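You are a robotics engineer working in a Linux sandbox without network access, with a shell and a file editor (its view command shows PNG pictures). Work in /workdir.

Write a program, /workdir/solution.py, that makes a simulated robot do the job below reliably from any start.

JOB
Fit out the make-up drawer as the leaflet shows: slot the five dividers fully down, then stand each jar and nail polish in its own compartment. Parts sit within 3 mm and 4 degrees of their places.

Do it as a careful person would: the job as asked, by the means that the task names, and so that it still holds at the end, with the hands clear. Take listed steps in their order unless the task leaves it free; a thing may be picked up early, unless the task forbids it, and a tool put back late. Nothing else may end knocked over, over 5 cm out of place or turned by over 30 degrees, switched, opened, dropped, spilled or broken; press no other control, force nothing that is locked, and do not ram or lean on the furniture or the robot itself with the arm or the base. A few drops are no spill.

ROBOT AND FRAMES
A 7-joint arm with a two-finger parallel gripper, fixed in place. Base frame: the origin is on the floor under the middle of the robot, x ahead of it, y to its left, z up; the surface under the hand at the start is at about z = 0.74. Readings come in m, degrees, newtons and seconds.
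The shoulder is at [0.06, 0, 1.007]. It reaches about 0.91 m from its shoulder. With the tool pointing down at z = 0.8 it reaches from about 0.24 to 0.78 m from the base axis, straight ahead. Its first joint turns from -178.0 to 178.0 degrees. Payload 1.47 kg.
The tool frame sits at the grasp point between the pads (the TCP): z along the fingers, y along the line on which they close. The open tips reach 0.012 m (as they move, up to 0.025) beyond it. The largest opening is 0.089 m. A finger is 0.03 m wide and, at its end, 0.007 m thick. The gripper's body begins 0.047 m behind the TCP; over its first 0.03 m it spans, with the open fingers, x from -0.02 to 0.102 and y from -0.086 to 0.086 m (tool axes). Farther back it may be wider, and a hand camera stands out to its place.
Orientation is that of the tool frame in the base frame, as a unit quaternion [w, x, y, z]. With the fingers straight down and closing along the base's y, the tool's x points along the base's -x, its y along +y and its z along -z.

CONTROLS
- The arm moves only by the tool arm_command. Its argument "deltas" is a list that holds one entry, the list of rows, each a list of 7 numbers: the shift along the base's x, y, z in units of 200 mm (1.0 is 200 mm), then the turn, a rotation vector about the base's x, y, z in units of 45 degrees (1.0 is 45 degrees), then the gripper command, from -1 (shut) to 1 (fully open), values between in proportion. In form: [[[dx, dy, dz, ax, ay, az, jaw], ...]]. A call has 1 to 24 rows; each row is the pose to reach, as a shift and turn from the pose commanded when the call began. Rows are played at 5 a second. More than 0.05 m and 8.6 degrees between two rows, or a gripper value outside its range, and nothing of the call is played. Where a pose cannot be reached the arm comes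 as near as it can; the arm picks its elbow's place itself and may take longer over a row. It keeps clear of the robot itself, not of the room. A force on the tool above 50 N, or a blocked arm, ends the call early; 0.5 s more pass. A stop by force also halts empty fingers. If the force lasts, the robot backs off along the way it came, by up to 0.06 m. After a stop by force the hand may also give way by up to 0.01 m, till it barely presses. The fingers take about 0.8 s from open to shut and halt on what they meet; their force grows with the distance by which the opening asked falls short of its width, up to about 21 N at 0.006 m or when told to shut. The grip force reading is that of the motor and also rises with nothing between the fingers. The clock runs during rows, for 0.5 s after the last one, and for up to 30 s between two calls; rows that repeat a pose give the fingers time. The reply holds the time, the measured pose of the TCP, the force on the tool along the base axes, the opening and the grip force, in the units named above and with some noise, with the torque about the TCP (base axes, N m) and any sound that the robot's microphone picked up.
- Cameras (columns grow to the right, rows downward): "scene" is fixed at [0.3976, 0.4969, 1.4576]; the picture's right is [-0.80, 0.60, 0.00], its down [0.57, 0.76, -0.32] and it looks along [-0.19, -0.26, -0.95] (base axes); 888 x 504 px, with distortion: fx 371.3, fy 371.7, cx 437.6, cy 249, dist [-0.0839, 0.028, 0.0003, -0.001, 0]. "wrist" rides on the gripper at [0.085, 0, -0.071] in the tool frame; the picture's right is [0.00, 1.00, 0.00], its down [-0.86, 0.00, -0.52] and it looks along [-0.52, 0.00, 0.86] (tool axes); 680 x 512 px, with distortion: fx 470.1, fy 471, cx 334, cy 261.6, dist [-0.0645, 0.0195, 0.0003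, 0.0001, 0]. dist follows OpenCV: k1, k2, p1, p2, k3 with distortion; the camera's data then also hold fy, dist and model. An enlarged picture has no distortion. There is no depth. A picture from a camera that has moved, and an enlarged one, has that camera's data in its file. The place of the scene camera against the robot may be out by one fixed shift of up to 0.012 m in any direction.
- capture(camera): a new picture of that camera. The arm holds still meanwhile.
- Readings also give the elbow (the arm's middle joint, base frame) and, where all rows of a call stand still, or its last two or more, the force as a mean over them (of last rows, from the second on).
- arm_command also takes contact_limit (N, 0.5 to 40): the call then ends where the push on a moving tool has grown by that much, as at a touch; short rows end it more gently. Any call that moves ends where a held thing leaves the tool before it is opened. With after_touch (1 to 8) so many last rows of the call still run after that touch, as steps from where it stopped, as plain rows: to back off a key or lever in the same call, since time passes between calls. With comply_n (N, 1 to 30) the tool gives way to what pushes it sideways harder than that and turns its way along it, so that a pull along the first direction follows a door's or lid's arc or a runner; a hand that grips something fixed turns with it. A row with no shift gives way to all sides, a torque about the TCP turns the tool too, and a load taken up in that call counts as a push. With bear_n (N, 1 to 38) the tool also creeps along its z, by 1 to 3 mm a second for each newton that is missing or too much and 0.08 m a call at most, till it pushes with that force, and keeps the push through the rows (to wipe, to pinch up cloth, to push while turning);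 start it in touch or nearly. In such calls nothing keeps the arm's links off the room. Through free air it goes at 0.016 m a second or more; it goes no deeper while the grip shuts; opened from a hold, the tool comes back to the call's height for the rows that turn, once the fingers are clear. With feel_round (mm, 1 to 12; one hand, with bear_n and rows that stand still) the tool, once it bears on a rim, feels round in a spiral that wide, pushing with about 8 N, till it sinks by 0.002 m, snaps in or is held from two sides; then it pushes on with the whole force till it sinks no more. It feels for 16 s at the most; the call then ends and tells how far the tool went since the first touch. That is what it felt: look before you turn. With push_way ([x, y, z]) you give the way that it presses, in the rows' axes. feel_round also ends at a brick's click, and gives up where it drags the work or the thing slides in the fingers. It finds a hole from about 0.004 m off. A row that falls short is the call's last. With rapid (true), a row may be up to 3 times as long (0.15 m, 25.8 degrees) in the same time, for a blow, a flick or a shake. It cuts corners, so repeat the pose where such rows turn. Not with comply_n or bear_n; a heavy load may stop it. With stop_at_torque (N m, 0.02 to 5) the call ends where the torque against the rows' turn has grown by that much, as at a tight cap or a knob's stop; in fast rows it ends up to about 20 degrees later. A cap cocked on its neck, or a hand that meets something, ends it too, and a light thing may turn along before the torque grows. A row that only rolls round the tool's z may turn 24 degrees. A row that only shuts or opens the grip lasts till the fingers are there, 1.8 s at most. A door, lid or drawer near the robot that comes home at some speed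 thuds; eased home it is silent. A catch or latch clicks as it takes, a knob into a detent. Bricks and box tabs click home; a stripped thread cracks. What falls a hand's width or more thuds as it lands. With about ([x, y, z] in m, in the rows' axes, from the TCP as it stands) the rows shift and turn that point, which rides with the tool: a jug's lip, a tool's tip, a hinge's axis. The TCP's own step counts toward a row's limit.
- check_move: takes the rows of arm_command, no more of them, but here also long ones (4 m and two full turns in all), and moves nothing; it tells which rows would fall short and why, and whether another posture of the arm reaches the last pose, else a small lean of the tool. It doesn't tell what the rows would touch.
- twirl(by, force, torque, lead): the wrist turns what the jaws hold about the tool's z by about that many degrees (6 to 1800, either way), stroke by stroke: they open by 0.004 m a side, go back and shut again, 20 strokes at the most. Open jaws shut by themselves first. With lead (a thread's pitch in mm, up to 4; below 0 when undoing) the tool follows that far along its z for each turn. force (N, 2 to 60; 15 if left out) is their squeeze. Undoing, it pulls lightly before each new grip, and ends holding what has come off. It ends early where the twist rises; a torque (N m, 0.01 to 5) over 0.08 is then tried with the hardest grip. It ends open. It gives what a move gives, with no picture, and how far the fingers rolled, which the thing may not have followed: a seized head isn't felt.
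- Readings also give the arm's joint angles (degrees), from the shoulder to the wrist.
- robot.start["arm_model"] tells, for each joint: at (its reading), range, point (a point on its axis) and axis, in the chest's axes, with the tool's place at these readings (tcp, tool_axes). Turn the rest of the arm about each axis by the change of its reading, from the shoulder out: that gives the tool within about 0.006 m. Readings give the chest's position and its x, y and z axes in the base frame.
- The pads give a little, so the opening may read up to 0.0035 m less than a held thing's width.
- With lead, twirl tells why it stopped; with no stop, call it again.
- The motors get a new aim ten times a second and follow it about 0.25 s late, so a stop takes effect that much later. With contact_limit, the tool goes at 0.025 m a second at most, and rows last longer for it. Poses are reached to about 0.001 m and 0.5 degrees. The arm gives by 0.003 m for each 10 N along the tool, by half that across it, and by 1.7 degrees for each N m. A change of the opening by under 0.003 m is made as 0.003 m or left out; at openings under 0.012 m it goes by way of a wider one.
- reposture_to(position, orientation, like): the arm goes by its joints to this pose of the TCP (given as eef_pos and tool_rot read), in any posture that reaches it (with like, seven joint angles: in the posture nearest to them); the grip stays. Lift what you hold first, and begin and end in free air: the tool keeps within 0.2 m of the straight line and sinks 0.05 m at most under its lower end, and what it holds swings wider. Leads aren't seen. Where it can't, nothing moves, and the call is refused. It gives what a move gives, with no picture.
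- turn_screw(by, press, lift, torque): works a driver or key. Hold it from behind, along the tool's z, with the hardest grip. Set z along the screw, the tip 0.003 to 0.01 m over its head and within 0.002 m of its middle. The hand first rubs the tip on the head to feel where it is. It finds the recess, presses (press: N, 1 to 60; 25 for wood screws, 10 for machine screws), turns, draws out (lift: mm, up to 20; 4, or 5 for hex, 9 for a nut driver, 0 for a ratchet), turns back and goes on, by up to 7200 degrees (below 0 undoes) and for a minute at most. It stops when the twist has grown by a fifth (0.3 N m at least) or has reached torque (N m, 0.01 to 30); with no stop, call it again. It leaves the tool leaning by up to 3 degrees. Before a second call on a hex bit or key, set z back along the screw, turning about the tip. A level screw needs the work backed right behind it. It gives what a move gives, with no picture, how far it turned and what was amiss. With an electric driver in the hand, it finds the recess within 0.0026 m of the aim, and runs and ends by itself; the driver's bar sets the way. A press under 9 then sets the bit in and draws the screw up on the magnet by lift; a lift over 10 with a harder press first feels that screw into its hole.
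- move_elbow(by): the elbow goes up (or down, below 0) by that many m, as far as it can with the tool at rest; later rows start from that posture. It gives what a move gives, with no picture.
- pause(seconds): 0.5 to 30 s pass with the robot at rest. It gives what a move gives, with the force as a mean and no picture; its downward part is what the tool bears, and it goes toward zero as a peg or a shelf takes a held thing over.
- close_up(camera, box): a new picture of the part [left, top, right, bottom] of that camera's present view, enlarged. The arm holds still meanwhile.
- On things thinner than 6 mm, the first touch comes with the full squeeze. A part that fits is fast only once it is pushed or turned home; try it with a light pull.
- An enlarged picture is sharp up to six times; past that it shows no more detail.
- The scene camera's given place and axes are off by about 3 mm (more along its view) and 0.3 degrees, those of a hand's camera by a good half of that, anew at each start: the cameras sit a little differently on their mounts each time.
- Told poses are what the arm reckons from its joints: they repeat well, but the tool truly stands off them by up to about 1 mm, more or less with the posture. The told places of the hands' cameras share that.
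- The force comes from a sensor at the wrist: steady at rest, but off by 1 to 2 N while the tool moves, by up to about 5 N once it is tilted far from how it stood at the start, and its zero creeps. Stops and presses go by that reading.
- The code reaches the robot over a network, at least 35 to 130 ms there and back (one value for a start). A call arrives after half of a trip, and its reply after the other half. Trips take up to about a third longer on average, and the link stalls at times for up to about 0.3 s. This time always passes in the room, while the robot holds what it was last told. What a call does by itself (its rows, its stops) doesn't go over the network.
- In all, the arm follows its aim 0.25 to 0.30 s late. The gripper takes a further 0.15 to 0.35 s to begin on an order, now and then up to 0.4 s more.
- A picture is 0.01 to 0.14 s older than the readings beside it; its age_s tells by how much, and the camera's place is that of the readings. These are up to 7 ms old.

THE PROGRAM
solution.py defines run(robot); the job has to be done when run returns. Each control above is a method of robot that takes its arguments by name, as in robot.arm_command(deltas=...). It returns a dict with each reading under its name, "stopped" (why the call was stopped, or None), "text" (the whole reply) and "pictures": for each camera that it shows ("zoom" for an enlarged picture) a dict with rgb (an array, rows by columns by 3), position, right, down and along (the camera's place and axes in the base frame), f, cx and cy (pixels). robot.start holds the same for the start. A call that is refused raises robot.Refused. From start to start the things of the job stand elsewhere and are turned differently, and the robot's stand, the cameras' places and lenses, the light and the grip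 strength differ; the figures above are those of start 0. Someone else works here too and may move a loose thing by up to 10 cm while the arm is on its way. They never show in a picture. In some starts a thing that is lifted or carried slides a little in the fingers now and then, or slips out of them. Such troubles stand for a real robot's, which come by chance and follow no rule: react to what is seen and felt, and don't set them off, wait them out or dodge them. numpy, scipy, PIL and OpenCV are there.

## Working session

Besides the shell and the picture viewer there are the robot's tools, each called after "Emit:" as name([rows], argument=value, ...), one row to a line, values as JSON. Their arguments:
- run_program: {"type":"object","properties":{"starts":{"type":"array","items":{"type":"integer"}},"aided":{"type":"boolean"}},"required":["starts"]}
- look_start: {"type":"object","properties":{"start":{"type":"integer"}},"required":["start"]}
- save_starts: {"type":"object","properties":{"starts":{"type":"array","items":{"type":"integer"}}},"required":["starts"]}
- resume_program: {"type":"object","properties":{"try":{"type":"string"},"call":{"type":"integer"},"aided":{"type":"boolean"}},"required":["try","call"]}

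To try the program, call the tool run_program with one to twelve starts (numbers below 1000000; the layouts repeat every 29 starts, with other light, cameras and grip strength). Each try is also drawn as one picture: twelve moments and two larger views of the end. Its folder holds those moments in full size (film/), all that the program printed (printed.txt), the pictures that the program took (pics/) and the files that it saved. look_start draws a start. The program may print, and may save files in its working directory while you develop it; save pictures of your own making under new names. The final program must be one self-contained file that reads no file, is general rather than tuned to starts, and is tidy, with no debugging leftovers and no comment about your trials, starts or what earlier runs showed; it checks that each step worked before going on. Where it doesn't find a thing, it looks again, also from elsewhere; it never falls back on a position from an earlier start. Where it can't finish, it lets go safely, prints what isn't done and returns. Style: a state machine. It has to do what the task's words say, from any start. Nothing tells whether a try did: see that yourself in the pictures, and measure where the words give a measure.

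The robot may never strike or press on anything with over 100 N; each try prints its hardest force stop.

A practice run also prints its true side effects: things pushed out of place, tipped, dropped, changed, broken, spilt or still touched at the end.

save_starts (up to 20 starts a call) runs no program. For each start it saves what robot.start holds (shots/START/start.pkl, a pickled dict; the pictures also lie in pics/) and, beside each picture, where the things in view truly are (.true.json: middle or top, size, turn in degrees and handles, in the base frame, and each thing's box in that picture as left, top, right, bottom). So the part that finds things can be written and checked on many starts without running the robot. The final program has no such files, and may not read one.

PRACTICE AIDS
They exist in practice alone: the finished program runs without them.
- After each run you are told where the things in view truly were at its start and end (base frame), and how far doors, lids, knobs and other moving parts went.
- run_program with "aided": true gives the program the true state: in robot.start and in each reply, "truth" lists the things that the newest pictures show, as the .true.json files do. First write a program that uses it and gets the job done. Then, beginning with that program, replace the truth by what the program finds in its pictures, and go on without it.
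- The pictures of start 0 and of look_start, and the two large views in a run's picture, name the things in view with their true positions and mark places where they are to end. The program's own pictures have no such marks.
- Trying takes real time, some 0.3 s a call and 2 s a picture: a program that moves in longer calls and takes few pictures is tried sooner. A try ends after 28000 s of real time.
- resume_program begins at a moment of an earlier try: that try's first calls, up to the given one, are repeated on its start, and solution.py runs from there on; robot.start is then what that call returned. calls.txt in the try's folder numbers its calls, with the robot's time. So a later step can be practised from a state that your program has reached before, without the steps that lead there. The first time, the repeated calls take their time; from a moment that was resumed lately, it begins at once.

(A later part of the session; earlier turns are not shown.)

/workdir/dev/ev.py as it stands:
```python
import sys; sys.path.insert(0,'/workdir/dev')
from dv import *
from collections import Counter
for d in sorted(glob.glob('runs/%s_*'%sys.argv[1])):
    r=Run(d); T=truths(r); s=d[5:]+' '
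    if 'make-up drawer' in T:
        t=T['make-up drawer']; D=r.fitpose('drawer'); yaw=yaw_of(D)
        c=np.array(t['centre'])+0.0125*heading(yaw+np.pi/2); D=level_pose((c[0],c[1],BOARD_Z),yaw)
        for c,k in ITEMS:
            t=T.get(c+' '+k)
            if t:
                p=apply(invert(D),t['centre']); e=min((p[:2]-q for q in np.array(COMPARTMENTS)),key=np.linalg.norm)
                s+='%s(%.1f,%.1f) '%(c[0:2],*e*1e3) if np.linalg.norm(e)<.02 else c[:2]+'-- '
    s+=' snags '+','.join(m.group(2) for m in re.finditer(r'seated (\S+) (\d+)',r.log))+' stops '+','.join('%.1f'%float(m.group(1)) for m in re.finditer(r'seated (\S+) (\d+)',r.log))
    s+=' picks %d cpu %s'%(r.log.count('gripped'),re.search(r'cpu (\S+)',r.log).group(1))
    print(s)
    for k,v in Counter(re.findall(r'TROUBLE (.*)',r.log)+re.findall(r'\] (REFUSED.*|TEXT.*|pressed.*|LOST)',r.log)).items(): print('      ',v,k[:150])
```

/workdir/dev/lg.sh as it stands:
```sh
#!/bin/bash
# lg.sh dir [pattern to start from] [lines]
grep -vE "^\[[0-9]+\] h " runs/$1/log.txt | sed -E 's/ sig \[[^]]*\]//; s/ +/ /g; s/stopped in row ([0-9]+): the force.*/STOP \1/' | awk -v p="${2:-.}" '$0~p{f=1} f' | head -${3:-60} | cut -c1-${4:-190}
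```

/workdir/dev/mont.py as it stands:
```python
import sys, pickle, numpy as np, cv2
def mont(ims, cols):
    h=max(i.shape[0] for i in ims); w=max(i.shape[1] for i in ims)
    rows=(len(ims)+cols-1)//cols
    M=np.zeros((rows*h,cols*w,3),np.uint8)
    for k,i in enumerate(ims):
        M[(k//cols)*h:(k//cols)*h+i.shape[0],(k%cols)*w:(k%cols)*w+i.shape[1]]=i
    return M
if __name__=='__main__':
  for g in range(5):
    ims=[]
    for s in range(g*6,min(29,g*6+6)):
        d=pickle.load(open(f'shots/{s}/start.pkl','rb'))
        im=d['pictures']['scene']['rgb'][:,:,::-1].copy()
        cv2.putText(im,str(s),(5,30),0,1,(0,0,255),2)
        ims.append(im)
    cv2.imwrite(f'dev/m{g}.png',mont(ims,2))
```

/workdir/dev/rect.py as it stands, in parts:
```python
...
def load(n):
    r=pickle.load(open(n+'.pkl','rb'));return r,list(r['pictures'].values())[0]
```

Emit:
run_program(starts=[307,309,311,312,314,315,316,317], aided=true)

```text
start 307: the program ran to its end; ended at 807 s after 564 calls; force stops 0; side effects: none; picture: runs/022_start307/film.png
truly, at the start (base frame, m): make-up drawer middle [0.311, 0.486, 0.788], turned -47.0 degrees; long divider middle [0.081, 0.716, 0.769], turned 43.0 degrees; long divider middle [0.104, 0.691, 0.769], turned 43.0 degrees; short divider middle [0.128, 0.666, 0.769], turned 43.0 degrees; short divider middle [0.151, 0.642, 0.769], turned 43.0 degrees; short divider middle [0.174, 0.617, 0.769], turned 43.0 degrees; pink jar middle [0.623, 0.275, 0.773], turned 49.0 degrees; blue jar middle [0.441, 0.16, 0.777], turned 39.0 degrees; yellow jar middle [0.538, 0.252, 0.777], turned -129.0 degrees; red nail polish middle [0.462, 0.554, 0.779], turned 140.0 degrees; purple nail polish middle [0.549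, 0.431, 0.779], turned 81.0 degrees; teal nail polish middle [0.378, 0.251, 0.779], turned -70.0 degrees; green work board middle [0.304, 0.479, 0.751], turned -47.0 degrees
truly, at the end (base frame, m): make-up drawer middle [0.311, 0.486, 0.788], turned -47.0 degrees; long divider middle [0.297, 0.473, 0.775], turned 133.0 degrees; long divider middle [0.343, 0.517, 0.775], turned 133.0 degrees; short divider middle [0.276, 0.542, 0.775], turned 43.0 degrees; short divider middle [0.32, 0.495, 0.775], turned 43.0 degrees; short divider middle [0.364, 0.448, 0.775], turned 43.0 degrees; pink jar middle [0.3, 0.61, 0.783], turned 171.0 degrees; blue jar middle [0.344, 0.562, 0.783], turned 82.0 degrees; yellow jar middle [0.434, 0.468, 0.783], turned -160.0 degrees; red nail polish middle [0.207, 0.523, 0.785], turned 123.0 degrees; purple nail polish middle [0.342, 0.471, 0.785], turned 79.0 degrees; teal nail polish middle [0.341, 0.381, 0.785], turned -72.0 degrees; green work board middle [0.304, 0.479, 0.751], turned -47.0 degrees; drawer leaflet middle [0.52, 0.735, 0.873], turned -40.0 degrees
The drawer is fitted out.

start 309: the program ran to its end; ended at 900 s after 593 calls; force stops 0; side effects: none; picture: runs/022_start309/film.png
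truly, at the start (base frame, m): make-up drawer middle [0.232, 0.504, 0.788], turned -45.0 degrees; long divider middle [-0.005, 0.727, 0.769], turned 45.0 degrees; long divider middle [0.019, 0.703, 0.769], turned 45.0 degrees; short divider middle [0.043, 0.679, 0.769], turned 45.0 degrees; short divider middle [0.068, 0.655, 0.769], turned 45.0 degrees; short divider middle [0.092, 0.631, 0.769], turned 45.0 degrees; pink jar middle [0.574, 0.362, 0.777], turned -138.0 degrees; blue jar middle [0.174, 0.327, 0.777], turned 156.0 degrees; yellow jar middle [0.316, 0.166, 0.777], turned -166.0 degrees; red nail polish middle [0.401, 0.369, 0.779], turned -49.0 degrees; purple nail polish middle [0.478, 0.461, 0.779], turned 35.0 degrees; teal nail polish middle [0.342, 0.305, 0.779], turned 172.0 degrees; green work board middle [0.225, 0.497, 0.751], turned -45.0 degrees
truly, at the end (base frame, m): make-up drawer middle [0.233, 0.504, 0.788], turned -45.0 degrees; long divider middle [0.219, 0.49, 0.775], turned 135.0 degrees; long divider middle [0.264, 0.536, 0.775], turned 135.0 degrees; short divider middle [0.196, 0.559, 0.775], turned 45.0 degrees; short divider middle [0.241, 0.513, 0.775], turned 45.0 degrees; short divider middle [0.287, 0.466, 0.775], turned 45.0 degrees; pink jar middle [0.216, 0.627, 0.783], turned -78.0 degrees; blue jar middle [0.263, 0.581, 0.783], turned 156.0 degrees; yellow jar middle [0.356, 0.489, 0.783], turned 164.0 degrees; red nail polish middle [0.126, 0.536, 0.785], turned -53.0 degrees; purple nail polish middle [0.265, 0.49, 0.785], turned 35.0 degrees; teal nail polish middle [0.266, 0.4, 0.785], turned 172.0 degrees; green work board middle [0.225, 0.497, 0.751], turned -45.0 degrees; drawer leaflet middle [0.452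, 0.74, 0.873], turned -53.0 degrees
The drawer is fitted out.

start 311: the program ran to its end; ended at 895 s after 386 calls; force stops 0; side effects: none; picture: runs/022_start311/film.png
truly, at the start (base frame, m): make-up drawer middle [0.197, 0.534, 0.788], turned -44.0 degrees; long divider middle [-0.043, 0.754, 0.769], turned 46.0 degrees; long divider middle [-0.019, 0.73, 0.769], turned 46.0 degrees; short divider middle [0.006, 0.707, 0.769], turned 46.0 degrees; short divider middle [0.03, 0.683, 0.769], turned 46.0 degrees; short divider middle [0.054, 0.659, 0.769], turned 46.0 degrees; pink jar middle [0.535, 0.44, 0.777], turned -60.0 degrees; blue jar middle [0.377, 0.198, 0.774], turned -65.0 degrees; yellow jar middle [0.503, 0.325, 0.774], turned 57.0 degrees; red nail polish middle [0.447, 0.494, 0.779], turned -69.0 degrees; purple nail polish middle [0.404, 0.555, 0.779], turned 55.0 degrees; teal nail polish middle [0.29, 0.27, 0.779], turned -165.0 degrees; folded teal t-shirt middle [0.596, 0.125, 0.771], turned -44.0 degrees; folded teal t-shirt middle [0.599, 0.134, 0.75], turned -46.0 degrees
truly, at the end (base frame, m): make-up drawer middle [0.197, 0.534, 0.788], turned -44.0 degrees; long divider middle [-0.043, 0.754, 0.769], turned 46.0 degrees; long divider middle [0.182, 0.52, 0.775], turned 136.0 degrees; short divider middle [0.006, 0.707, 0.769], turned 46.0 degrees; short divider middle [0.03, 0.683, 0.769], turned 46.0 degrees; short divider middle [0.054, 0.659, 0.769], turned 46.0 degrees; pink jar middle [0.535, 0.44, 0.777], turned -60.0 degrees; blue jar middle [0.377, 0.198, 0.774], turned -65.0 degrees; yellow jar middle [0.503, 0.325, 0.774], turned 56.0 degrees; red nail polish middle [0.447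, 0.494, 0.779], turned -69.0 degrees; purple nail polish middle [0.404, 0.555, 0.779], turned 55.0 degrees; teal nail polish middle [0.29, 0.27, 0.779], turned -165.0 degrees; purple t-shirt middle [-0.126, 0.874, 0.773], its own corners (two of the hem, then the upper outer ends) [[-0.07, 0.85, 0.741], [-0.139, 0.852, 0.741], [-0.193, 0.956, 0.744], [-0.12, 0.92, 0.741]], the middle of its top edge [-0.114, 0.904, 0.802], 18% lying open; green work board middle [0.19, 0.527, 0.751], turned -44.0 degrees
Not done: long divider, short divider, short divider, short divider, pink jar, yellow jar, blue jar, teal nail polish, purple nail polish, red nail polish - there is no way to take a fallen divider

start 312: the program ran to its end; ended at 760 s after 543 calls; force stops 0; side effects: none; picture: runs/022_start312/film.png
truly, at the start (base frame, m): make-up drawer middle [0.37, 0.483, 0.788], turned -47.0 degrees; long divider middle [0.14, 0.712, 0.769], turned 43.0 degrees; long divider middle [0.164, 0.688, 0.769], turned 43.0 degrees; short divider middle [0.187, 0.663, 0.769], turned 43.0 degrees; short divider middle [0.21, 0.638, 0.769], turned 43.0 degrees; short divider middle [0.234, 0.613, 0.769], turned 43.0 degrees; pink jar middle [0.683, 0.418, 0.774], turned 148.0 degrees; blue jar middle [0.315, 0.305, 0.777], turned -133.0 degrees; yellow jar middle [0.63, 0.284, 0.777], turned 91.0 degrees; red nail polish middle [0.526, 0.308, 0.779], turned -96.0 degrees; purple nail polish middle [0.56, 0.405, 0.779], turned -147.0 degrees; teal nail polish middle [0.43, 0.249, 0.779], turned -137.0 degrees; folded teal t-shirt middle [0.737, 0.125, 0.771], turned -44.0 degrees; folded teal t-shirt middle [0.74, 0.134, 0.75], turned -46.0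 degrees; green work board middle [0.363, 0.476, 0.751], turned -47.0 degrees
truly, at the end (base frame, m): make-up drawer middle [0.37, 0.483, 0.788], turned -47.0 degrees; long divider middle [0.356, 0.469, 0.775], turned 133.0 degrees; long divider middle [0.403, 0.513, 0.775], turned 133.0 degrees; short divider middle [0.335, 0.538, 0.775], turned 43.0 degrees; short divider middle [0.379, 0.491, 0.775], turned 43.0 degrees; short divider middle [0.424, 0.443, 0.775], turned 43.0 degrees; pink jar middle [0.358, 0.606, 0.783], turned -152.0 degrees; blue jar middle [0.404, 0.558, 0.783], turned -105.0 degrees; yellow jar middle [0.493, 0.463, 0.783], turned 58.0 degrees; red nail polish middle [0.267, 0.52, 0.785], turned -82.0 degrees; purple nail polish middle [0.402, 0.467, 0.785], turned 166.0 degrees; teal nail polish middle [0.399, 0.377, 0.785], turned -123.0 degrees; green work board middle [0.363, 0.476, 0.751], turned -47.0 degrees
The drawer is fitted out.

start 314: the program ran to its end; ended at 825 s after 571 calls; force stops 0; side effects: none; picture: runs/022_start314/film.png
truly, at the start (base frame, m): make-up drawer middle [0.255, 0.467, 0.788], turned -45.0 degrees; long divider middle [0.018, 0.689, 0.769], turned 45.0 degrees; long divider middle [0.042, 0.665, 0.769], turned 45.0 degrees; short divider middle [0.066, 0.641, 0.769], turned 45.0 degrees; short divider middle [0.09, 0.617, 0.769], turned 45.0 degrees; short divider middle [0.114, 0.593, 0.769], turned 45.0 degrees; pink jar middle [0.494, 0.228, 0.777], turned 5.0 degrees; blue jar middle [0.421, 0.149, 0.777], turned -45.0 degrees; yellow jar middle [0.379, 0.077, 0.774], turned -10.0 degrees; red nail polish middle [0.358, 0.208, 0.779], turned 155.0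 degrees; purple nail polish middle [0.462, 0.494, 0.779], turned 148.0 degrees; teal nail polish middle [0.402, 0.549, 0.779], turned -168.0 degrees; green work board middle [0.247, 0.46, 0.751], turned -45.0 degrees; folded teal t-shirt middle [0.631, 0.09, 0.771], turned -44.0 degrees; folded teal t-shirt middle [0.634, 0.099, 0.75], turned -46.0 degrees
truly, at the end (base frame, m): make-up drawer middle [0.255, 0.467, 0.788], turned -45.0 degrees; long divider middle [0.241, 0.453, 0.775], turned 135.0 degrees; long divider middle [0.286, 0.498, 0.775], turned 135.0 degrees; short divider middle [0.218, 0.522, 0.775], turned 45.0 degrees; short divider middle [0.264, 0.476, 0.775], turned 45.0 degrees; short divider middle [0.31, 0.429, 0.775], turned 45.0 degrees; pink jar middle [0.24, 0.59, 0.783], turned 66.0 degrees; blue jar middle [0.286, 0.543, 0.783], turned 15.0 degrees; yellow jar middle [0.378, 0.452, 0.783], turned 48.0 degrees; red nail polish middle [0.149, 0.499, 0.785], turned 170.0 degrees; purple nail polish middle [0.286, 0.452, 0.785], turned 148.0 degrees; teal nail polish middle [0.288, 0.362, 0.785], turned 176.0 degrees; green work board middle [0.248, 0.46, 0.751], turned -45.0 degrees
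The drawer is fitted out.

start 315: the program ran to its end; ended at 856 s after 611 calls; force stops 0; side effects: none; picture: runs/022_start315/film.png
truly, at the start (base frame, m): make-up drawer middle [0.216, 0.506, 0.788], turned -42.0 degrees; long divider middle [-0.03, 0.718, 0.769], turned 48.0 degrees; long divider middle [-0.005, 0.695, 0.769], turned 48.0 degrees; short divider middle [0.02, 0.672, 0.769], turned 48.0 degrees; short divider middle [0.045, 0.649, 0.769], turned 48.0 degrees; short divider middle [0.07, 0.626, 0.769], turned 48.0 degrees; pink jar middle [0.455, 0.304, 0.777], turned 27.0 degrees; blue jar middle [0.401, 0.205, 0.777], turned 79.0 degrees; yellow jar middle [0.309, 0.18, 0.777], turned -52.0 degrees; red nail polish middle [0.401, 0.394, 0.779], turned 41.0 degrees; purple nail polish middle [0.37, 0.581, 0.779], turned -178.0 degrees; teal nail polish middle [0.29, 0.307, 0.779], turned 35.0 degrees; green work board middle [0.21, 0.498, 0.751], turned -42.0 degrees
truly, at the end (base frame, m): make-up drawer middle [0.217, 0.506, 0.788], turned -42.0 degrees; long divider middle [0.203, 0.491, 0.775], turned 138.0 degrees; long divider middle [0.247, 0.539, 0.775], turned 138.0 degrees; short divider middle [0.177, 0.559, 0.775], turned 48.0 degrees; short divider middle [0.225, 0.515, 0.775], turned 48.0 degrees; short divider middle [0.273, 0.472, 0.775], turned 48.0 degrees; pink jar middle [0.196, 0.628, 0.783], turned 92.0 degrees; blue jar middle [0.244, 0.584, 0.783], turned 127.0 degrees; yellow jar middle [0.34, 0.497, 0.783], turned -79.0 degrees; red nail polish middle [0.109, 0.534, 0.785], turned 40.0 degrees; purple nail polish middle [0.249, 0.494, 0.785], turned 169.0 degrees; teal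 nail polish middle [0.253, 0.404, 0.785], turned -23.0 degrees; green work board middle [0.21, 0.498, 0.751], turned -42.0 degrees; drawer leaflet middle [0.427, 0.747, 0.873], turned -51.0 degrees
The drawer is fitted out.

start 316: the program ran to its end; ended at 824 s after 565 calls; force stops 0; side effects: none; picture: runs/022_start316/film.png
truly, at the start (base frame, m): make-up drawer middle [0.336, 0.458, 0.788], turned -44.0 degrees; long divider middle [0.096, 0.677, 0.769], turned 46.0 degrees; long divider middle [0.12, 0.653, 0.769], turned 46.0 degrees; short divider middle [0.145, 0.629, 0.769], turned 46.0 degrees; short divider middle [0.169, 0.606, 0.769], turned 46.0 degrees; short divider middle [0.193, 0.582, 0.769], turned 46.0 degrees; pink jar middle [0.379, 0.214, 0.777], turned 70.0 degrees; blue jar middle [0.452, 0.145, 0.777], turned -125.0 degrees; yellow jar middle [0.542, 0.232, 0.777], turned -44.0 degrees; red nail polish middle [0.529, 0.348, 0.779], turned 2.0 degrees; purple nail polish middle [0.622, 0.409, 0.779], turned -18.0 degrees; teal nail polish middle [0.428, 0.271, 0.779], turned 171.0 degrees; green work board middle [0.329, 0.451, 0.751], turned -44.0 degrees
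truly, at the end (base frame, m): make-up drawer middle [0.336, 0.458, 0.788], turned -44.0 degrees; long divider middle [0.323, 0.444, 0.775], turned 136.0 degrees; long divider middle [0.367, 0.49, 0.775], turned 136.0 degrees; short divider middle [0.298, 0.512, 0.775], turned 46.0 degrees; short divider middle [0.345, 0.467, 0.775], turned 46.0 degrees; short divider middle [0.392, 0.422, 0.775], turned 46.0 degrees; pink jar middle [0.318, 0.582, 0.783], turned 130.0 degrees; blue jar middle [0.366, 0.536, 0.783], turned -64.0 degrees; yellow jar middle [0.46, 0.446, 0.783], turned -73.0 degrees; red nail polish middle [0.231, 0.487, 0.785], turned 18.0 degrees; purple nail polish middle [0.368, 0.446, 0.785], turned -2.0 degrees; teal nail polish middle [0.371, 0.354, 0.785], turned -159.0 degrees; green work board middle [0.329, 0.451, 0.751], turned -44.0 degrees; purple t-shirt middle [0.015, 0.803, 0.773], its own corners (two of the hem, then the upper outer ends) [[0.071, 0.779, 0.741], [0.002, 0.781, 0.741], [-0.052, 0.886, 0.744], [0.021, 0.849, 0.741]], the middle of its top edge [0.028, 0.833, 0.802], 18% lying open
The drawer is fitted out.

start 317: the program ran to its end; ended at 807 s after 568 calls; force stops 0; side effects: none; picture: runs/022_start317/film.png
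truly, at the start (base frame, m): make-up drawer middle [0.227, 0.491, 0.788], turned -45.0 degrees; long divider middle [-0.01, 0.714, 0.769], turned 45.0 degrees; long divider middle [0.014, 0.69, 0.769], turned 45.0 degrees; short divider middle [0.038, 0.666, 0.769], turned 45.0 degrees; short divider middle [0.062, 0.642, 0.769], turned 45.0 degrees; short divider middle [0.086, 0.618, 0.769], turned 45.0 degrees; pink jar middle [0.554, 0.368, 0.777], turned 146.0 degrees; blue jar middle [0.332, 0.133, 0.777], turned -21.0 degrees; yellow jar middle [0.152, 0.327, 0.777], turned 73.0 degrees; red nail polish middle [0.436, 0.522, 0.779], turned 144.0 degrees; purple nail polish middle [0.443, 0.439, 0.779], turned -133.0 degrees; teal nail polish middle [0.337, 0.234, 0.779], turned 26.0 degrees; green work board middle [0.22, 0.484, 0.751], turned -45.0 degrees
truly, at the end (base frame, m): make-up drawer middle [0.227, 0.491, 0.788], turned -45.0 degrees; long divider middle [0.213, 0.478, 0.775], turned 135.0 degrees; long divider middle [0.258, 0.523, 0.775], turned 135.0 degrees; short divider middle [0.19, 0.546, 0.775], turned 45.0 degrees; short divider middle [0.236, 0.5, 0.775], turned 45.0 degrees; short divider middle [0.282, 0.454, 0.775], turned 45.0 degrees; pink jar middle [0.21, 0.614, 0.783], turned -154.0 degrees; blue jar middle [0.259, 0.568, 0.783], turned 23.0 degrees; yellow jar middle [0.349, 0.475, 0.783], turned -1.0 degrees; red nail polish middle [0.122, 0.523, 0.785], turned 129.0 degrees; purple nail polish middle [0.26, 0.477, 0.785], turned -133.0 degrees; teal nail polish middle [0.26, 0.386, 0.785], turned 26.0 degrees; green work board middle [0.22, 0.484, 0.751], turned -45.0 degrees
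The drawer is fitted out.
```

```bash
cd /workdir; python3 dev/ev.py 022; dev/lg.sh 022_start311 "== find_rack" 70; cat dev/src/p5_plan.py
```

```text
022_start307 pi(-0.2,1.1) ye(0.0,1.1) bl(-0.1,0.2) te(-0.5,0.8) pu(-0.3,-0.2) re(-0.8,0.8)  snags 1,0,0,0,0 stops -0.2,0.2,-1.0,-0.1,-0.2 picks 12 cpu 25.79
022_start309 pi(-1.2,-0.6) ye(0.4,-0.0) bl(-0.4,-0.2) te(-0.8,0.4) pu(0.1,0.1) re(-1.0,-1.6)  snags 0,1,1,0,2 stops 5.7,0.3,10.1,-0.4,0.6 picks 11 cpu 34.14
       1 pressed [-0.2833  0.0167 -0.1833]
       1 pressed [-0.4833 -0.3833 -0.0833]
022_start311 pi-- ye-- bl-- te-- pu-- re--  snags 0 stops 2.4 picks 1 cpu 473.1
       30 plan_rescue there is no way to take a fallen divider
       1 pressed [-0.4833 -0.3833 -0.3833]
022_start312 pi(-0.3,-0.5) ye(1.3,-0.1) bl(1.2,0.2) te(-0.4,-0.5) pu(1.1,-0.2) re(-0.0,1.3)  snags 0,0,0,0,0 stops -0.2,0.2,0.1,0.3,0.2 picks 12 cpu 26.5
022_start314 pi(0.2,0.7) ye(0.3,0.0) bl(0.9,-0.2) te(-0.1,-0.3) pu(0.1,-1.3) re(-0.3,-1.0)  snags 0,0,1,1,1 stops 0.4,0.0,0.3,-0.4,-0.1 picks 12 cpu 30.24
022_start315 pi(0.0,0.3) ye(-0.3,-0.1) bl(0.1,-0.1) te(-2.3,-0.4) pu(-0.7,0.1) re(-1.3,-0.8)  snags 0,12,0,1,0 stops -0.3,15.2,0.1,0.2,0.1 picks 12 cpu 28.83
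       1 pick_item stopped in row 4: the held thing left the tool; the commanded pose is now the measured one
       1 pressed [-0.0833 -0.0833  0.0167]
022_start316 pi(-1.7,0.5) ye(-0.1,1.7) bl(-0.2,0.9) te(0.0,0.7) pu(-1.2,1.2) re(1.9,-1.2)  snags 2,3,0,2,2 stops 0.7,-0.1,0.6,-0.1,0.5 picks 12 cpu 24.91
022_start317 pi(-1.3,-0.8) ye(0.3,-1.3) bl(0.9,1.2) te(-0.1,-0.2) pu(0.8,0.8) re(0.5,-0.3)  snags 2,2,0,0,0 stops -0.2,0.3,0.1,-0.4,0.2 picks 12 cpu 29.39
[16] == find_rack 
[20] board Fit([189. 526.1 748.2] yaw -44.20 tilt 0.01 sup 0.88 n 463)
[20] == find_divider long divider
[22] divider Fit([-43.8 751.8 769. ] yaw 45.70 tilt 0.02 sup 1.00 n 82)
[22] == search_divider long divider
[24] drawer Fit([204.5 541.3 748.6] yaw -44.30 tilt 0.04 sup 0.96 n 65)
[31] found (23, 148) (39, 142) (208, -28) (213, -73)
[31] stray Fit([-44. 751.9 772.1] yaw 45.73 tilt 0.36 sup 0.94 n 170) [-0.0058 0.0025 1. ]
[31] == judge_divider long divider
[31] == free_slots long divider
[31] == plan_rescue long divider
[31] == find_divider long divider
[34] divider Fit([-19.4 728.3 769.2] yaw 45.69 tilt 0.03 sup 1.00 n 82)
[34] == pick_divider long divider
[41] hover Fit([-19.6 728.6 769.3] yaw 45.65 tilt 0.00 sup 1.00 n 50)
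[43] gripped R([-20.7 727.5 793.1] F[-0.3, -0.1, 0.2] T[0.04, 0.02, 0.08] w4.0 ff25.9 )
[45] == carry_divider long divider
[45] == free_slots long divider
[48] == slot_divider long divider
[49] drawer Fit([205. 542.1 749.5] yaw -44.29 tilt 0.01 sup 0.90 n 53)
[86] seated 2.367 0 [0.4339 0.1007 0. ]
[88] == press_divider long divider
[100] pressed [-0.4833 -0.3833 -0.3833]
[100] == find_divider long divider
[104] divider Fit([-44.5 751.2 772.2] yaw 45.70 tilt 0.35 sup 0.99 n 83)
[104] == search_divider long divider
[106] drawer Fit([204.7 541. 748.6] yaw -44.29 tilt 0.05 sup 0.96 n 75)
[113] found (33, 146) (38, 54) (107, -24) (260, -109)
[113] stray Fit([-43.8 752.1 769.7] yaw 45.72 tilt 0.13 sup 0.98 n 166) [-0.0022 -0. 1. ]
[113] == judge_divider long divider
[113] == free_slots long divider
[113] == plan_rescue long divider
[113] TROUBLE plan_rescue there is no way to take a fallen divider
[113] == recover long divider
[113] == find_divider long divider
[113] == search_divider long divider
[116] drawer Fit([204.4 541.2 748.5] yaw -44.28 tilt 0.05 sup 0.97 n 76)
[123] found (34, 155) (53, 135) (282, -119) (343, -164)
[123] stray Fit([-43.8 752.2 771.2] yaw -134.28 tilt 0.42 sup 0.98 n 176) [-0.0073 -0.001 1. ]
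[123] == judge_divider long divider
[123] == free_slots long divider
[123] == plan_rescue long divider
[123] TROUBLE plan_rescue there is no way to take a fallen divider
[123] == recover long divider
[123] == find_divider long divider
[123] == search_divider long divider
[126] drawer Fit([204.4 541. 748.9] yaw -44.41 tilt 0.01 sup 0.91 n 62)
[133] found (8, 170) (15, 167) (161, -7) (205, -68)
[133] stray Fit([-44. 752.2 770.3] yaw 45.69 tilt 0.20 sup 0.98 n 178) [0.0015 0.0031 1. ]
[133] == judge_divider long divider
[133] == free_slots long divider
[133] == plan_rescue long divider
[133] TROUBLE plan_rescue there is no way to take a fallen divider
[133] == recover long divider
[133] == find_divider long divider
[133] == search_divider long divider
[136] drawer Fit([204.6 541.1 748.7] yaw -44.24 tilt 0.04 sup 0.96 n 78)
[143] found (28, 124) (40, 153) (216, -75) (314, -136)
[143] stray Fit([-44. 752.1 769.9] yaw 45.73 tilt 0.02 sup 0.97 n 178) [3.e-04 0.e+00 1.e+00]
[143] == judge_divider long divider
[143] == free_slots long divider
[143] == plan_rescue long divider
[143] TROUBLE plan_rescue there is no way to take a fallen divider
[143] == recover long divider
[143] == find_divider long divider
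[143] == search_divider long divider
[146] drawer Fit([204.5 541. 748.8] yaw -44.28 tilt 0.04 sup 0.97 n 76)
[153] found (43, 116) (44, 124) (165, -55) (265, -90)
[153] stray Fit([-43.9 752.1 770. ] yaw -134.29 tilt 0.11 sup 0.97 n 151) [-0.0014 -0.0013 1. ]
[153] == judge_divider long divider


# ---------------------------------------------------------------- planning how to take and set down

@dataclass
class Grasp:
    """The tool's pose in a part's frame, the width between the pads, and the clearance worth giving up for a better one."""
    tool: np.ndarray
    width: float
    dislike: float = 0.0


@dataclass
class Move:
    """An item's way to `target`. It is round, so one hold is two grasps: one there and one here."""
    taking: Grasp
    opening: float
    setting: Grasp
    target: np.ndarray
    final: bool
    slight: bool


RELEASE = 0.005
PITCHES = (0, 12, -12, 24, -24, -36, -45, 36, 45, -54, 54, -66, 66, -78, 78, -90, 90, -105, 105, 120, 135, 144)


def pad_grasp(anchor, width, pitch, inset, offset=0.0):
    """The pads meet the anchor point `inset` behind their tips and `offset` beside their middle."""
    axes = axes_from((np.cos(pitch), 0, np.sin(pitch)), (np.sin(pitch), 0, -np.cos(pitch)))
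    return Grasp(make_pose(anchor - axes @ (offset, 0, tip_reach(width) - inset), axes), width)


def item_grasps(item, final):
    """Ways to hold an item, the most upright first. In the drawer it is held by its lid or cap."""
    low, high, radius = item.cylinders[-1]
    pitches = np.array(PITCHES) * DEG
    if item.kind != 'jar':
        for pitch in pitches:
            inset = 0.008 if abs(pitch) < 30 * DEG else 0.005
            height = low + 0.005 + inset * abs(np.cos(pitch)) + PAD_HALF * abs(np.sin(pitch))
            yield pad_grasp(UP * height, 2 * radius, pitch, inset)
    elif final:
        for pitch, depth, offset in product(pitches[:3], (0.008, 0.005), (0, 0.0075, -0.0075, 0.011, -0.011)):
            yield pad_grasp(UP * (high - depth), 2 * radius, pitch, 0.005, offset)
    if not final:
        _, high, radius = item.cylinders[0]
        for inset, pitch in product((0.008, 0.003), pitches):
            yield pad_grasp(UP * high * (0.45 + 0.25 * np.cos(pitch)), 2 * radius, pitch, inset)


def backed(tool, distance):
    return shifted(tool, -tool[:3, 2] * distance)


def stand_off(tool):
    """The pose from which the tool closes in along its fingers."""
    return backed(tool, -0.05 / tool[2, 2])


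def spins(pose, grasp):
    """The grasp turned about the axis of an item at a pose, in all ways that keep the hand above it."""
    for angle in np.arange(0, 360, 15 if abs(pose[2, 2]) > 0.5 else 7.5) * DEG:
        spun = replace(grasp, tool=level_pose((0, 0, 0), angle) @ grasp.tool)
        axes = (pose @ spun.tool)[:3, :3]
        if axes[2, 2] < -np.cos(56 * DEG) and abs(axes[2, 1]) < 0.45:
            yield spun


class Planner:
    """Finds a grasp that suits both the place where an item is and a place where it can go.

    After failures it prefers other choices."""

    def __init__(self, arm, item, things, board, failures):
        self.arm, self.item, self.things, self.board = arm, item, things, board
        self.whims, self.boldness = np.random.default_rng(failures), min(failures, 3)
        self.clutter = Body(np.array([(0.38, -1, -0.01, 1, 1, 0.04, OTHER),
                                      (-1, -1, -0.01, -0.37, 1, 0.055, OTHER)]), board.pose)

    def room(self, tool, opening):
        """Clearance; all but the fingers also stays over whatever may lie beyond the board's ends."""
        skin = hand_points(round(opening, 3))
        above = self.clutter.distance(apply(tool, skin[skin[:, 2] < -0.04]))
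        return min(clearance(tool, opening, self.things), above)

    def strain(self, tool):
        """A small penalty for a turned wrist, a roll and leaning inward, in units of clearance."""
        values = self.arm.kinematics.polar(tool)
        whim = 0.0005 * self.boldness * self.whims.random()
        return 0.0003 * abs(values[3]) + 0.002 * values[5] + 0.015 * abs(tool[2, 1]) + whim

    def best(self, options, need):
        """Of options (room, dislike, tool, grasp), the best grasp with enough room and in reach."""
        for room, _, tool, grasp in sorted(options, key=lambda o: self.strain(o[2]) - o[0] + o[1]):
            if room >= need and self.arm.can_work_at(tool, stand_off(tool)):
                return grasp
        return None

    def taking(self, grasp, need):
        """The grasp's best turn at the item, and the widest opening that there is room for."""
        for play in (0.022, 0.012, RELEASE):
            opening, spare, options = grasp.width + play, (play - RELEASE) / 8, []
            for spun in spins(self.item.pose, grasp):
                tool = self.item.pose @ spun.tool
                room = min(0.01, self.room(tool, grasp.width))
                for distance in (0, 0.015, 0.03, 0.05):
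                    if room >= need:
                        room = min(room, self.room(backed(tool, distance), opening) - spare)
                options.append((room, 0.0, tool, spun))
            spun = self.best(options, need)
            if spun:
                return spun, opening
        return None

    def setting(self, grasp, target, need, taken, stiffness):
        """The grasp's best turn at a target; `stiffness` weighs against turning the hand on the way."""
        options = []
        for spun in spins(target, grasp):
            tool = target @ spun.tool
            room = min(0.008, *(self.room(shifted(tool, UP * d), grasp.width + RELEASE) for d in (0, 0.012)))
            options.append((room, stiffness * gap(tool, self.item.pose @ taken.tool)[1], tool, spun))
        return self.best(options, need)

    def plan(self, targets, final, need):
        slight = final and gap(self.item.pose, targets[0])[0] < 0.012
        for grasp in item_grasps(self.item, final):
            if any(next(spins(target, grasp), None) for target in targets):
                taken = self.taking(grasp, need)
                for target in targets if taken else ():
                    setting = self.setting(grasp, target, need if final else 0.004, taken[0], 0.02 if slight else 0.0003)
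                    if setting:
                        return Move(*taken, setting, target, final, slight)
        return None

    def free_spots(self):
        """Clear places on the board, the roomiest and nearest first."""
        rated = []
        for x, y in product(np.arange(-0.30, 0.301, 0.025), np.arange(-0.125, 0.126, 0.025)):
            spot = apply(self.board.pose, (x, y, 0))
            rim = (spot + UP * 0.035)[None]
            room = min(thing.distance(rim) for thing in self.things if thing is not self.board)
            if room > 0.055 and self.board.distance(rim) > 0.034 and 0.44 < np.hypot(*spot[:2]) < 0.66:
                effort = 0.1 * np.linalg.norm(spot - self.item.middle) + 0.3 * abs(np.hypot(*spot[:2]) - 0.52)
                rated.append((effort - min(room, 0.09) + 0.02 * self.boldness * self.whims.random(), spot))
        spots = []
        for _, spot in sorted(rated, key=lambda r: r[0]):
            if all(np.linalg.norm(spot - other) > 0.06 for other in spots):
                spots.append(spot)
        return spots[:4]

    def lying_places(self, spots, standing):
        """Poses for the item on its side, top toward the robot, from which it can be stood up."""
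        _, length, radius = self.item.cylinders[0]
        for swing, spot in product((45 * DEG, -45 * DEG, 0, 90 * DEG, -90 * DEG), spots):
            axis = -heading(np.arctan2(spot[1], spot[0]) + swing)
            pose = make_pose(spot + UP * radius - axis * length / 2, axes_from(UP, axis))
            if Planner(self.arm, self.item.at(pose), self.things, self.board, 0).plan(standing, False, 0.002):
                yield pose

    def next_move(self, place):
        """Straight to its place; else upright onto a free spot; else laid there."""
        upright = tilt_of(self.item.pose) < 2 * DEG
        move = upright and (self.plan([place], True, 0.0015) or self.plan([place], True, 0.0))
        spots = [] if move else self.free_spots()
        standing = [make_pose(spot) for spot in spots]
        for need in (0.0015, 0.0, -0.002):
            move = (move or self.plan(standing, False, need)
                    or self.plan(list(islice(self.lying_places(spots, standing), 3)), False, need))
        if not move:
            raise Trouble('there is no way to take it')
        return move


# ---------------------------------------------------------------- planning how to right a fallen divider

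@dataclass
class Meeting:
    """The open hand comes in to `entry` and shuts at `tool`. On the way between, it tips the divider up."""
    entry: np.ndarray
    tool: np.ndarray
    opening: float


@dataclass
class Rescue:
    """A fallen divider's way to `target`, where it stands or from where it can be stood up."""
    grasp: Grasp
    taking: Meeting
    setting: Meeting
    target: np.ndarray


LEANS = np.array((0, 14, -14, 28, -28)) * DEG


def grasp_places(kind):
    """Places along a divider, leans toward its ends, and the hand's two ways round, with their dislike."""
    places = np.linspace(-0.485, 0.485, 13) * DIVIDER_LENGTH[kind]
    for x, lean, spin in product(places, LEANS, EITHER_WAY):
        yield x, lean, spin, 0.04 * abs(x) + 0.006 * abs(lean)


def face_grasps(kind, bite):
    """Ways to hold a divider by its faces, so far below its upper edge."""
    for x, lean, spin, dislike in grasp_places(kind):
        grasp = pad_grasp(np.array([x, 0, DIVIDER_HEIGHT / 2 - bite]), DIVIDER_THICK, lean, 0.0)
        yield Grasp(grasp.tool @ spin, DIVIDER_THICK, dislike)


def edge_grasps(kind, inset):
    """Ways to pinch a divider across its height, from the side of its +y face."""
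    for (x, lean, spin, dislike), roll in product(grasp_places(kind), (0, 20 * DEG, -20 * DEG)):
        width = DIVIDER_HEIGHT * np.cos(roll) + DIVIDER_THICK * abs(np.sin(roll))
        grasp = pad_grasp(np.array([x, 0, 0]), width, lean, inset + DIVIDER_HEIGHT / 2 * abs(np.sin(roll)))
        yield Grasp(make_pose(axes=turn((roll - np.pi / 2, 0, 0))) @ grasp.tool @ spin, width,
                    dislike + 0.004 * abs(roll))


def meetings(pose, grasp):
    """How the hand can come to a grasp of a divider at a pose. One that lies flat is tipped up on its far edge."""
    if grasp.width > DIVIDER_THICK:
        yield from (Meeting(pose @ grasp.tool, pose @ grasp.tool, grasp.width + play) for play in (0.012, 0.006))
        return
    x, _, z = apply(grasp.tool, UP * tip_reach(grasp.width))
    edge, bite = make_pose(UP * DIVIDER_HEIGHT / 2), DIVIDER_HEIGHT / 2 - z
    for angle in np.array((0, 15, 28, 40) if abs(x) < 0.035 else (0, 15)) * DEG:
        tipped = pose @ invert(edge) @ make_pose(axes=turn((-np.sign(pose[2, 1]) * angle, 0, 0))) @ edge
        drop = apply(pose @ edge, (x, 0, -bite / 2 / np.cos(angle))) - apply(tipped @ edge, (x, 0, -bite / 2))
        opening = DIVIDER_THICK / np.cos(angle) + bite * np.tan(angle) + 0.008
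        yield Meeting(shifted(tipped @ grasp.tool, drop), tipped @ grasp.tool, opening)


def corner_rests(kind):
    """Poses flat across a back corner of the drawer, the upper edge toward its inside, in its frame."""
    span = DIVIDER_LENGTH[kind] - 0.06
    for angle, side in product((45 * DEG, 32 * DEG, 58 * DEG), (-1, 1)):
        middle = np.add(INSIDE_HALF, WALL / 2) - span / 2 * heading(angle)[:2]
        inward = (-side * np.sin(angle), -np.cos(angle), 0)
        yield make_pose((side * middle[0], middle[1], WALL_TOP + DIVIDER_THICK / 2),
                        axes_from(np.cross(UP, inward), inward))


class RescuePlanner(Planner):
    """Finds a way to stand a fallen divider up, to lay it where that can be done, or to push it free."""
    DEEP, SHALLOW, STROKE = 0.017, 0.010, 0.04

    def open_room(self, meeting, grasp):
        """The clearance of a meeting; none if the hand would lie too flat."""
        room = 0.006 if meeting.tool[2, 2] < -np.cos(56 * DEG) else -1.0
        stages = [(backed(meeting.entry, distance), meeting.opening) for distance in (0, 0.015, 0.03, 0.05)]
        for tool, opening in stages + [(meeting.tool, meeting.opening), (meeting.tool, grasp.width)]:
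            if room >= 0:
                room = min(room, self.room(tool, opening))
        return room

    def options(self, poses, grasps, need):
        """The grasps at these poses that have room and are in reach, the best first, with how to meet them."""
        rated = []
        for pose, grasp in product(poses, grasps):
            for meeting in meetings(pose, grasp):
                room = self.open_room(meeting, grasp)
                if room >= need:
                    rated.append((grasp.dislike + 0.2 * self.strain(meeting.tool) - room / 2, pose, grasp, meeting))
                    break
        for _, pose, grasp, meeting in sorted(rated, key=lambda r: r[0]):
            if self.arm.can_work_at(meeting.tool, stand_off(meeting.entry)):
                yield pose, grasp, meeting

    def way(self, pose, grasps, targets, need):
        targets = [target @ spin for target, spin in product(targets, EITHER_WAY)]
        for _, grasp, taking in self.options([pose], grasps, need):
            for target, _, setting in self.options(targets, [grasp], 0.002):
                return Rescue(grasp, taking, setting, target)
        return None

    def stands(self, kind):
        """Free places between the rack's blocks where a divider can stand."""
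        face = box_skin((-DIVIDER_LENGTH[kind] / 2, 0, -0.01), (DIVIDER_LENGTH[kind] / 2, 0, 0.02), 0.01)
        poses = (self.board.pose @ shifted(rack_pose(x), (-0.017, y, 0)) for (_, x), y in product(RACK[::-1], (0, -0.03)))
        others = [thing for thing in self.things if thing is not self.board]
        return list(islice((pose for pose in poses if min(thing.distance(apply(pose, face)) for thing in others) > 0.03), 2))

    def next_rescue(self, kind, drawer):
        """By its upper edge to a stand; else across its height, or by its lower edge, to a rest."""
        pose, stands = self.item.pose if self.item.pose[2, 1] > 0 else self.item.pose @ HALF_TURN, self.stands(kind)
        middles = [grasp for grasp in face_grasps(kind, self.DEEP) if grasp.dislike < 0.0001]
        rests = [rest for rest in drawer.pose @ list(corner_rests(kind)) if self.way(rest, middles, stands, 0.002)]
        for need, bite, inset in ((0.002, self.DEEP, 0.005), (0.001, self.SHALLOW, 0.003), (0.0003, self.SHALLOW, 0.001)):
            ways = [(pose, face_grasps(kind, bite), stands), (pose, edge_grasps(kind, inset), rests),
                    (pose @ UPSIDE_DOWN, face_grasps(kind, bite), rests)]
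            first = max(0, self.boldness - 1)
            for way in ways[first:] + ways[:first]:
                rescue = self.way(*way, need)
                if rescue:
                    return rescue
        return None

    def next_push(self, kind):
        """Where the shut fingers begin and end a push on one end, so that the other end comes to stick out."""
        pose, half, rated = self.item.pose, DIVIDER_LENGTH[kind] / 2, []
        for side, z, aside in product((-1, 1), np.linspace(-0.018, 0.018, 5), (0, -0.005, 0.005)):
            way = unit(-side * pose[:3, 0] * (1, 1, 0))
            ahead = apply(pose, (-side * half, 0, 0)) + way * np.linspace(0.01, self.STROKE, 7)[:, None]
            if (abs(apply(invert(self.board.pose), ahead[-1])[1]) > BOARD_HALF[1] + 0.02
                    or min(thing.distance(ahead) for thing in self.things) < -0.002):
                continue
            touch = apply(pose, (side * half, 0, z)) + np.cross(UP, way) * aside
            touch[2] = max(touch[2] - 0.004, BOARD_Z + 0.0015)
            for lean, spin in product(LEANS, np.arange(4) * np.pi / 2):
                tool = pad_grasp(np.zeros(3), 0.0, lean, 0.0).tool @ level_pose((0, 0, 0), spin)
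                tool = make_pose(touch - way * (PAD_HALF + 0.01), axes_from(way, UP)) @ tool
                path = [shifted(tool, way * distance) for distance in np.linspace(0, self.STROKE + 0.01, 4)]
                room = min(0.004, *(self.room(stage, 0.0) for stage in path))
                if room > 0.0005 and clearance(tool, 0.0, [self.item]) > 0.001:
                    dislike = 0.01 * abs(lean) + 0.1 * abs(z) + 0.3 * abs(aside) + 0.004 * way @ unit(touch)
                    rated.append((dislike + 0.002 * abs(np.sin(spin)) + self.strain(tool) - room, tool, path[-1]))
        for _, start, end in sorted(rated, key=lambda r: r[0]):
            if self.arm.can_work_at(end, shifted(start, UP * 0.06)):
                return start, end
        return None
```

```bash
cd /workdir; cat dev/dv.py; grep -h -E "REFUSED|TEXT" runs/*/log.txt | sed -E 's/^\[[0-9]+\] //; s/[-0-9.]+/N/g' | sort | uniq -c | sort -rn | head -20
```

```text
import sys,pickle,glob,json,os; sys.path.insert(0,'/workdir/dev')
from sol import *
from mont import mont
class Run:
    def __init__(self,d):
        self.d=d; self.start,self.calls=pickle.load(open(d+'/calls.pkl','rb')); self.log=open(d+'/log.txt').read()
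        caps=[i for i,(n,k,r) in enumerate(self.calls) if isinstance(r,dict) and r['pictures']]
        files=sorted(f for f in glob.glob(d+'/pics/*.png') if not os.path.basename(f).startswith('000'))
        files.sort(key=lambda f:int(os.path.basename(f).split('_')[0]))
        self.files=dict(zip([c+1 for c in caps],files[len(files)-len(caps):]))
        import re
        m=re.search(r'mounting \[(.*)\]',self.log)
        self.mounting=np.array(m.group(1).split(),float)*[1e-3,1e-3,1e-3,DEG,DEG,DEG] if m else np.zeros(6)
    WB=True
    def gains(self,cam):
        g=self.__dict__.setdefault('_g',{})
        if cam not in g: g[cam]=white_balance({'rgb':cv2.imread([self.files[n] for n in sorted(self.files) if cam in self.files[n]][0])[:,:,::-1]})
        return g[cam]
    def reading(self,n):
        k=n-1
        while not(isinstance(self.calls[k][2],dict) and 'eef_pos' in self.calls[k][2]): k-=1
        return self.calls[k][2]
    def tool(self,n):
        r=self.reading(n); w,x,y,z=r['tool_rot']; return make_pose(r['eef_pos'],Rotation.from_quat([x,y,z,w]).as_matrix())
    def truth(self,n): return self.calls[n-1][2].get('truth',[])
    def view(self,n):
        cam,p=list(self.calls[n-1][2]['pictures'].items())[0]
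        v=View({**p,'rgb':cv2.imread(self.files[n])[:,:,::-1].copy()},self.gains('scene' if cam=='scene' else 'wrist') if Run.WB else 1.0)
        if cam=='wrist':
            v.correct(self.mounting)
            for (low,high),side in product(finger_boxes(self.reading(n)['gripper_width']),(1,-1)):
                v.hide(apply(self.tool(n),corners(np.subtract(low,0.001),np.add(high,0.001))*(1,side,1)))
        return v
    def fitpose(self,tag,before=10**9):
        import re
        ms=[m for m in re.finditer(r'\[(\d+)\] %s (?:Fit|P)\(\[([^\]]*)\] yaw (\S+)'%tag,self.log) if int(m.group(1))<=before]
        m=ms[-1]; p=np.array(m.group(2).split(),float)/1e3
        return level_pose(p,float(m.group(3))*DEG)
def draw(view,fit=None,k=0,scale=1):
    im=view.rgb[:,:,::-1].astype(np.uint8).copy()
    im[view.hidden>0]//=2
    im=cv2.resize(im,None,fx=scale,fy=scale)
    for f in (fit if isinstance(fit,list) else [fit]):
      if f is not None:
        for m in f.marks:
            if m.view is view:
                for p,e in zip(m.pixels,m.misses(f.pose)):
                    cv2.circle(im,tuple(((p+.5)*scale-.5).round().astype(int)),1,(0,255,0) if abs(e)<1 else (0,0,255),-1)
    return im
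import re
def scene_of(r,before=10**9,dividers=True):
    D=r.fitpose('drawer',before); D[2,3]=BOARD_Z; B=r.fitpose('board'); B[2,3]=BOARD_Z
    dr=Body(np.vstack([drawer_boxes()]+[placed_boxes(divider_boxes(k),p) for k in('long','short') for p in slot_poses(k) if dividers]),D)
    L=[]
    for m in re.finditer(r'leaflet P\(\[([^\]]*)\] yaw (\S+) tilt \S+ (\S+)',r.log):
        if float(m.group(3))>0.62: L.append(Body(np.array([(-CARD_HALF, 0, -0.1, CARD_HALF, CARD_HEIGHT, 0, OTHER)]),level_pose(np.array(m.group(1).split(),float)/1e3,float(m.group(2))*DEG)@CARD))
    return dr,Body(board_boxes(),B),L
def truths(r,upto=10**9):
    T={}
    for n,(name,kw,x) in enumerate(r.calls,1):
        if n<=upto and isinstance(x,dict) and x.get('pictures'):
            for t in x.get('truth',[]): T[t['name']]=t
    return T

def arm_of(r):
    class R: start=r.start
    a=Arm(R); L=scene_of(r)[2]
    m=[m for m in re.finditer(r'leaflet P\(\[([^\]]*)\] yaw (\S+) tilt \S+ (\S+)',r.log) if float(m.group(3))>0.62][0]
    P=level_pose(np.array(m.group(1).split(),float)/1e3,float(m.group(2))*DEG); a.free_radius=P[:3,3]@P[:3,1]-0.07
    return a

def all_runs(first=12):
    seen=set()
    for d in sorted(glob.glob('runs/[0-9]*_start*'),reverse=True):
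        k=int(d.split('start')[1].split('_')[0])
        if k in seen or int(d[5:8])<first or not os.path.exists(d+'/calls.pkl'): continue
        r=Run(d)
        if 'board Fit' not in r.log and k not in (1,): continue
        seen.add(k); r.k=k; yield r
     15 TEXT out of reach, approached as far as the arm can: row N (row N: the arm would meet the robot's body; short by N m and N degrees)
     14 REFUSED reposture_to it found no way there; nothing moved
      6 TEXT heard: thud
      2 TEXT out of reach, approached as far as the arm can: row N (row N: joint N, N at its end (N is at the shoulder); short by N m and N degrees)
```

```bash
cd /workdir; cat > /tmp/q1.py <<'E'
import sys; sys.path.insert(0,'/workdir/dev')
from dv import *
import pickle
rows=[]
for d in sorted(glob.glob('runs/0*')):
    try: st,calls=pickle.load(open(d+'/calls.pkl','rb'))
    except Exception: continue
    for i,(n,kw,r) in enumerate(calls):
        if isinstance(r,dict) and 'joint angles' in r:
            j=r['joint angles']
            if abs(j[0])>101.5: rows.append((round(j[0],1),d[5:],i+1,n,[round(x) for x in j],np.round(r['eef_pos'],3).tolist(),r['stopped']))
rows.sort()
for r in rows[-40:]: print(r)
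print(len(rows))
E
python3 /tmp/q1.py
```

```text
(107.1, '018_start9', 68, 'arm_command', [107, 50, 28, 64, -63, 108, 64], [-0.088, 0.574, 0.93], None)
(107.1, '018_start9', 145, 'arm_command', [107, 57, 18, 46, -50, 114, 44], [-0.032, 0.578, 0.93], None)
(107.3, '015_start139', 23, 'arm_command', [107, 45, 2, 58, -31, 66, 75], [-0.072, 0.717, 0.972], "stopped in row 4: the arm was blocked (arm near the robot's body); the commanded pose is now the measured one")
(107.3, '018_start9', 204, 'arm_command', [107, 48, 10, 74, -45, 94, 48], [-0.011, 0.561, 0.852], None)
(107.4, '012_start23', 17, 'arm_command', [107, 54, 2, 44, -31, 71, 71], [-0.075, 0.74, 0.974], None)
(107.4, '018_start9', 49, 'arm_command', [107, 54, 36, 60, -66, 116, 69], [-0.118, 0.548, 0.93], None)
(107.5, '013_start0', 165, 'arm_command', [108, 40, 6, 47, -38, 81, 71], [-0.064, 0.696, 1.11], None)
(107.5, '015_start139', 24, 'arm_command', [108, 28, 2, 84, -34, 58, 81], [-0.065, 0.652, 0.975], None)
(107.5, '015_start139', 25, 'reposture_to', [108, 29, 2, 84, -34, 58, 81], [-0.066, 0.654, 0.974], None)
(107.5, '018_start9', 184, 'arm_command', [108, 46, 11, 64, -45, 104, 43], [-0.017, 0.566, 0.93], None)
(107.6, '012_start23', 16, 'reposture_to', [108, 31, 2, 80, -34, 59, 80], [-0.067, 0.665, 0.974], None)
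(107.6, '015_start139', 26, 'arm_command', [108, 54, 2, 42, -31, 72, 71], [-0.075, 0.741, 0.974], None)
(107.6, '016_start197', 23, 'arm_command', [108, 46, 1, 56, -31, 67, 74], [-0.073, 0.721, 0.972], "stopped in row 6: the arm was blocked (arm near the robot's body); the commanded pose is now the measured one")
(107.6, '016_start197', 26, 'arm_command', [108, 55, 1, 41, -30, 72, 71], [-0.076, 0.741, 0.974], None)
(107.7, '018_start9', 107, 'arm_command', [108, 53, 19, 55, -55, 108, 51], [-0.05, 0.592, 0.93], None)
(107.8, '018_start9', 126, 'arm_command', [108, 46, 16, 66, -52, 101, 51], [-0.041, 0.583, 0.93], None)
(107.9, '016_start197', 24, 'arm_command', [108, 29, 1, 83, -34, 59, 81], [-0.066, 0.654, 0.975], None)
(107.9, '016_start197', 25, 'reposture_to', [108, 29, 1, 83, -34, 59, 81], [-0.067, 0.655, 0.975], None)
(108.0, '014_start0', 561, 'arm_command', [108, 49, 7, 34, -38, 84, 68], [-0.066, 0.714, 1.1], None)
(108.0, '015_start139', 22, 'reposture_to', [108, 29, 1, 84, -34, 58, 81], [-0.067, 0.654, 0.974], None)
(108.0, '018_start9', 203, 'arm_command', [108, 43, 10, 70, -45, 101, 42], [-0.011, 0.561, 0.93], None)
(108.3, '018_start3', 51, 'arm_command', [108, 22, -5, 116, -17, 36, 73], [-0.044, 0.539, 0.821], None)
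(108.3, '018_start9', 87, 'arm_command', [108, 59, 25, 45, -58, 115, 53], [-0.066, 0.584, 0.93], None)
(108.3, '018_start9', 88, 'arm_command', [108, 59, 25, 45, -58, 115, 53], [-0.066, 0.584, 0.93], None)
(108.4, '016_start197', 22, 'reposture_to', [108, 29, 1, 83, -34, 59, 81], [-0.067, 0.655, 0.975], None)
(108.7, '018_start3', 48, 'arm_command', [109, 24, -5, 117, -18, 33, 74], [-0.044, 0.539, 0.801], None)
(108.7, '018_start3', 49, 'arm_command', [109, 24, -5, 117, -18, 33, 74], [-0.044, 0.539, 0.801], None)
(108.7, '018_start3', 50, 'arm_command', [109, 24, -5, 117, -18, 33, 74], [-0.044, 0.539, 0.801], None)
(109.8, '018_start3', 46, 'arm_command', [110, 20, -5, 117, -18, 37, 74], [-0.05, 0.534, 0.83], None)
(109.8, '018_start3', 47, 'arm_command', [110, 20, -5, 117, -18, 37, 74], [-0.05, 0.534, 0.831], None)
(110.3, '018_start3', 45, 'arm_command', [110, 18, -5, 117, -17, 40, 73], [-0.053, 0.53, 0.851], None)
(111.4, '018_start3', 44, 'reposture_to', [111, 11, -5, 112, -15, 51, 70], [-0.054, 0.53, 0.93], None)
(126.6, '016_start194', 588, 'arm_command', [127, 23, -37, 132, 95, 34, 57], [0.024, 0.504, 0.784], "stopped in row 19: the force on the tool changed by as much as was asked; the commanded pose now lies on the row's line, as far along as the tool got")
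(126.6, '016_start194', 589, 'arm_command', [127, 23, -37, 132, 95, 34, 57], [0.024, 0.504, 0.784], None)
(128.4, '016_start194', 586, 'arm_command', [128, 1, -39, 136, 60, 27, 87], [0.024, 0.504, 0.9], None)
(128.7, '016_start194', 590, 'arm_command', [129, -4, -39, 136, 50, 28, 96], [0.024, 0.503, 0.931], None)
(131.0, '016_start194', 587, 'arm_command', [131, 14, -42, 134, 83, 31, 68], [0.024, 0.504, 0.834], None)
(131.2, '016_start194', 585, 'arm_command', [131, -1, -38, 138, 64, 19, 61], [0.024, 0.506, 0.905], None)
(176.5, '016_start194', 584, 'arm_command', [176, 5, -82, 129, 176, 3, -164], [0.03, 0.518, 0.928], None)
(176.6, '016_start194', 583, 'arm_command', [177, 4, -82, 129, 176, 2, -160], [0.028, 0.516, 0.929], None)
233
```

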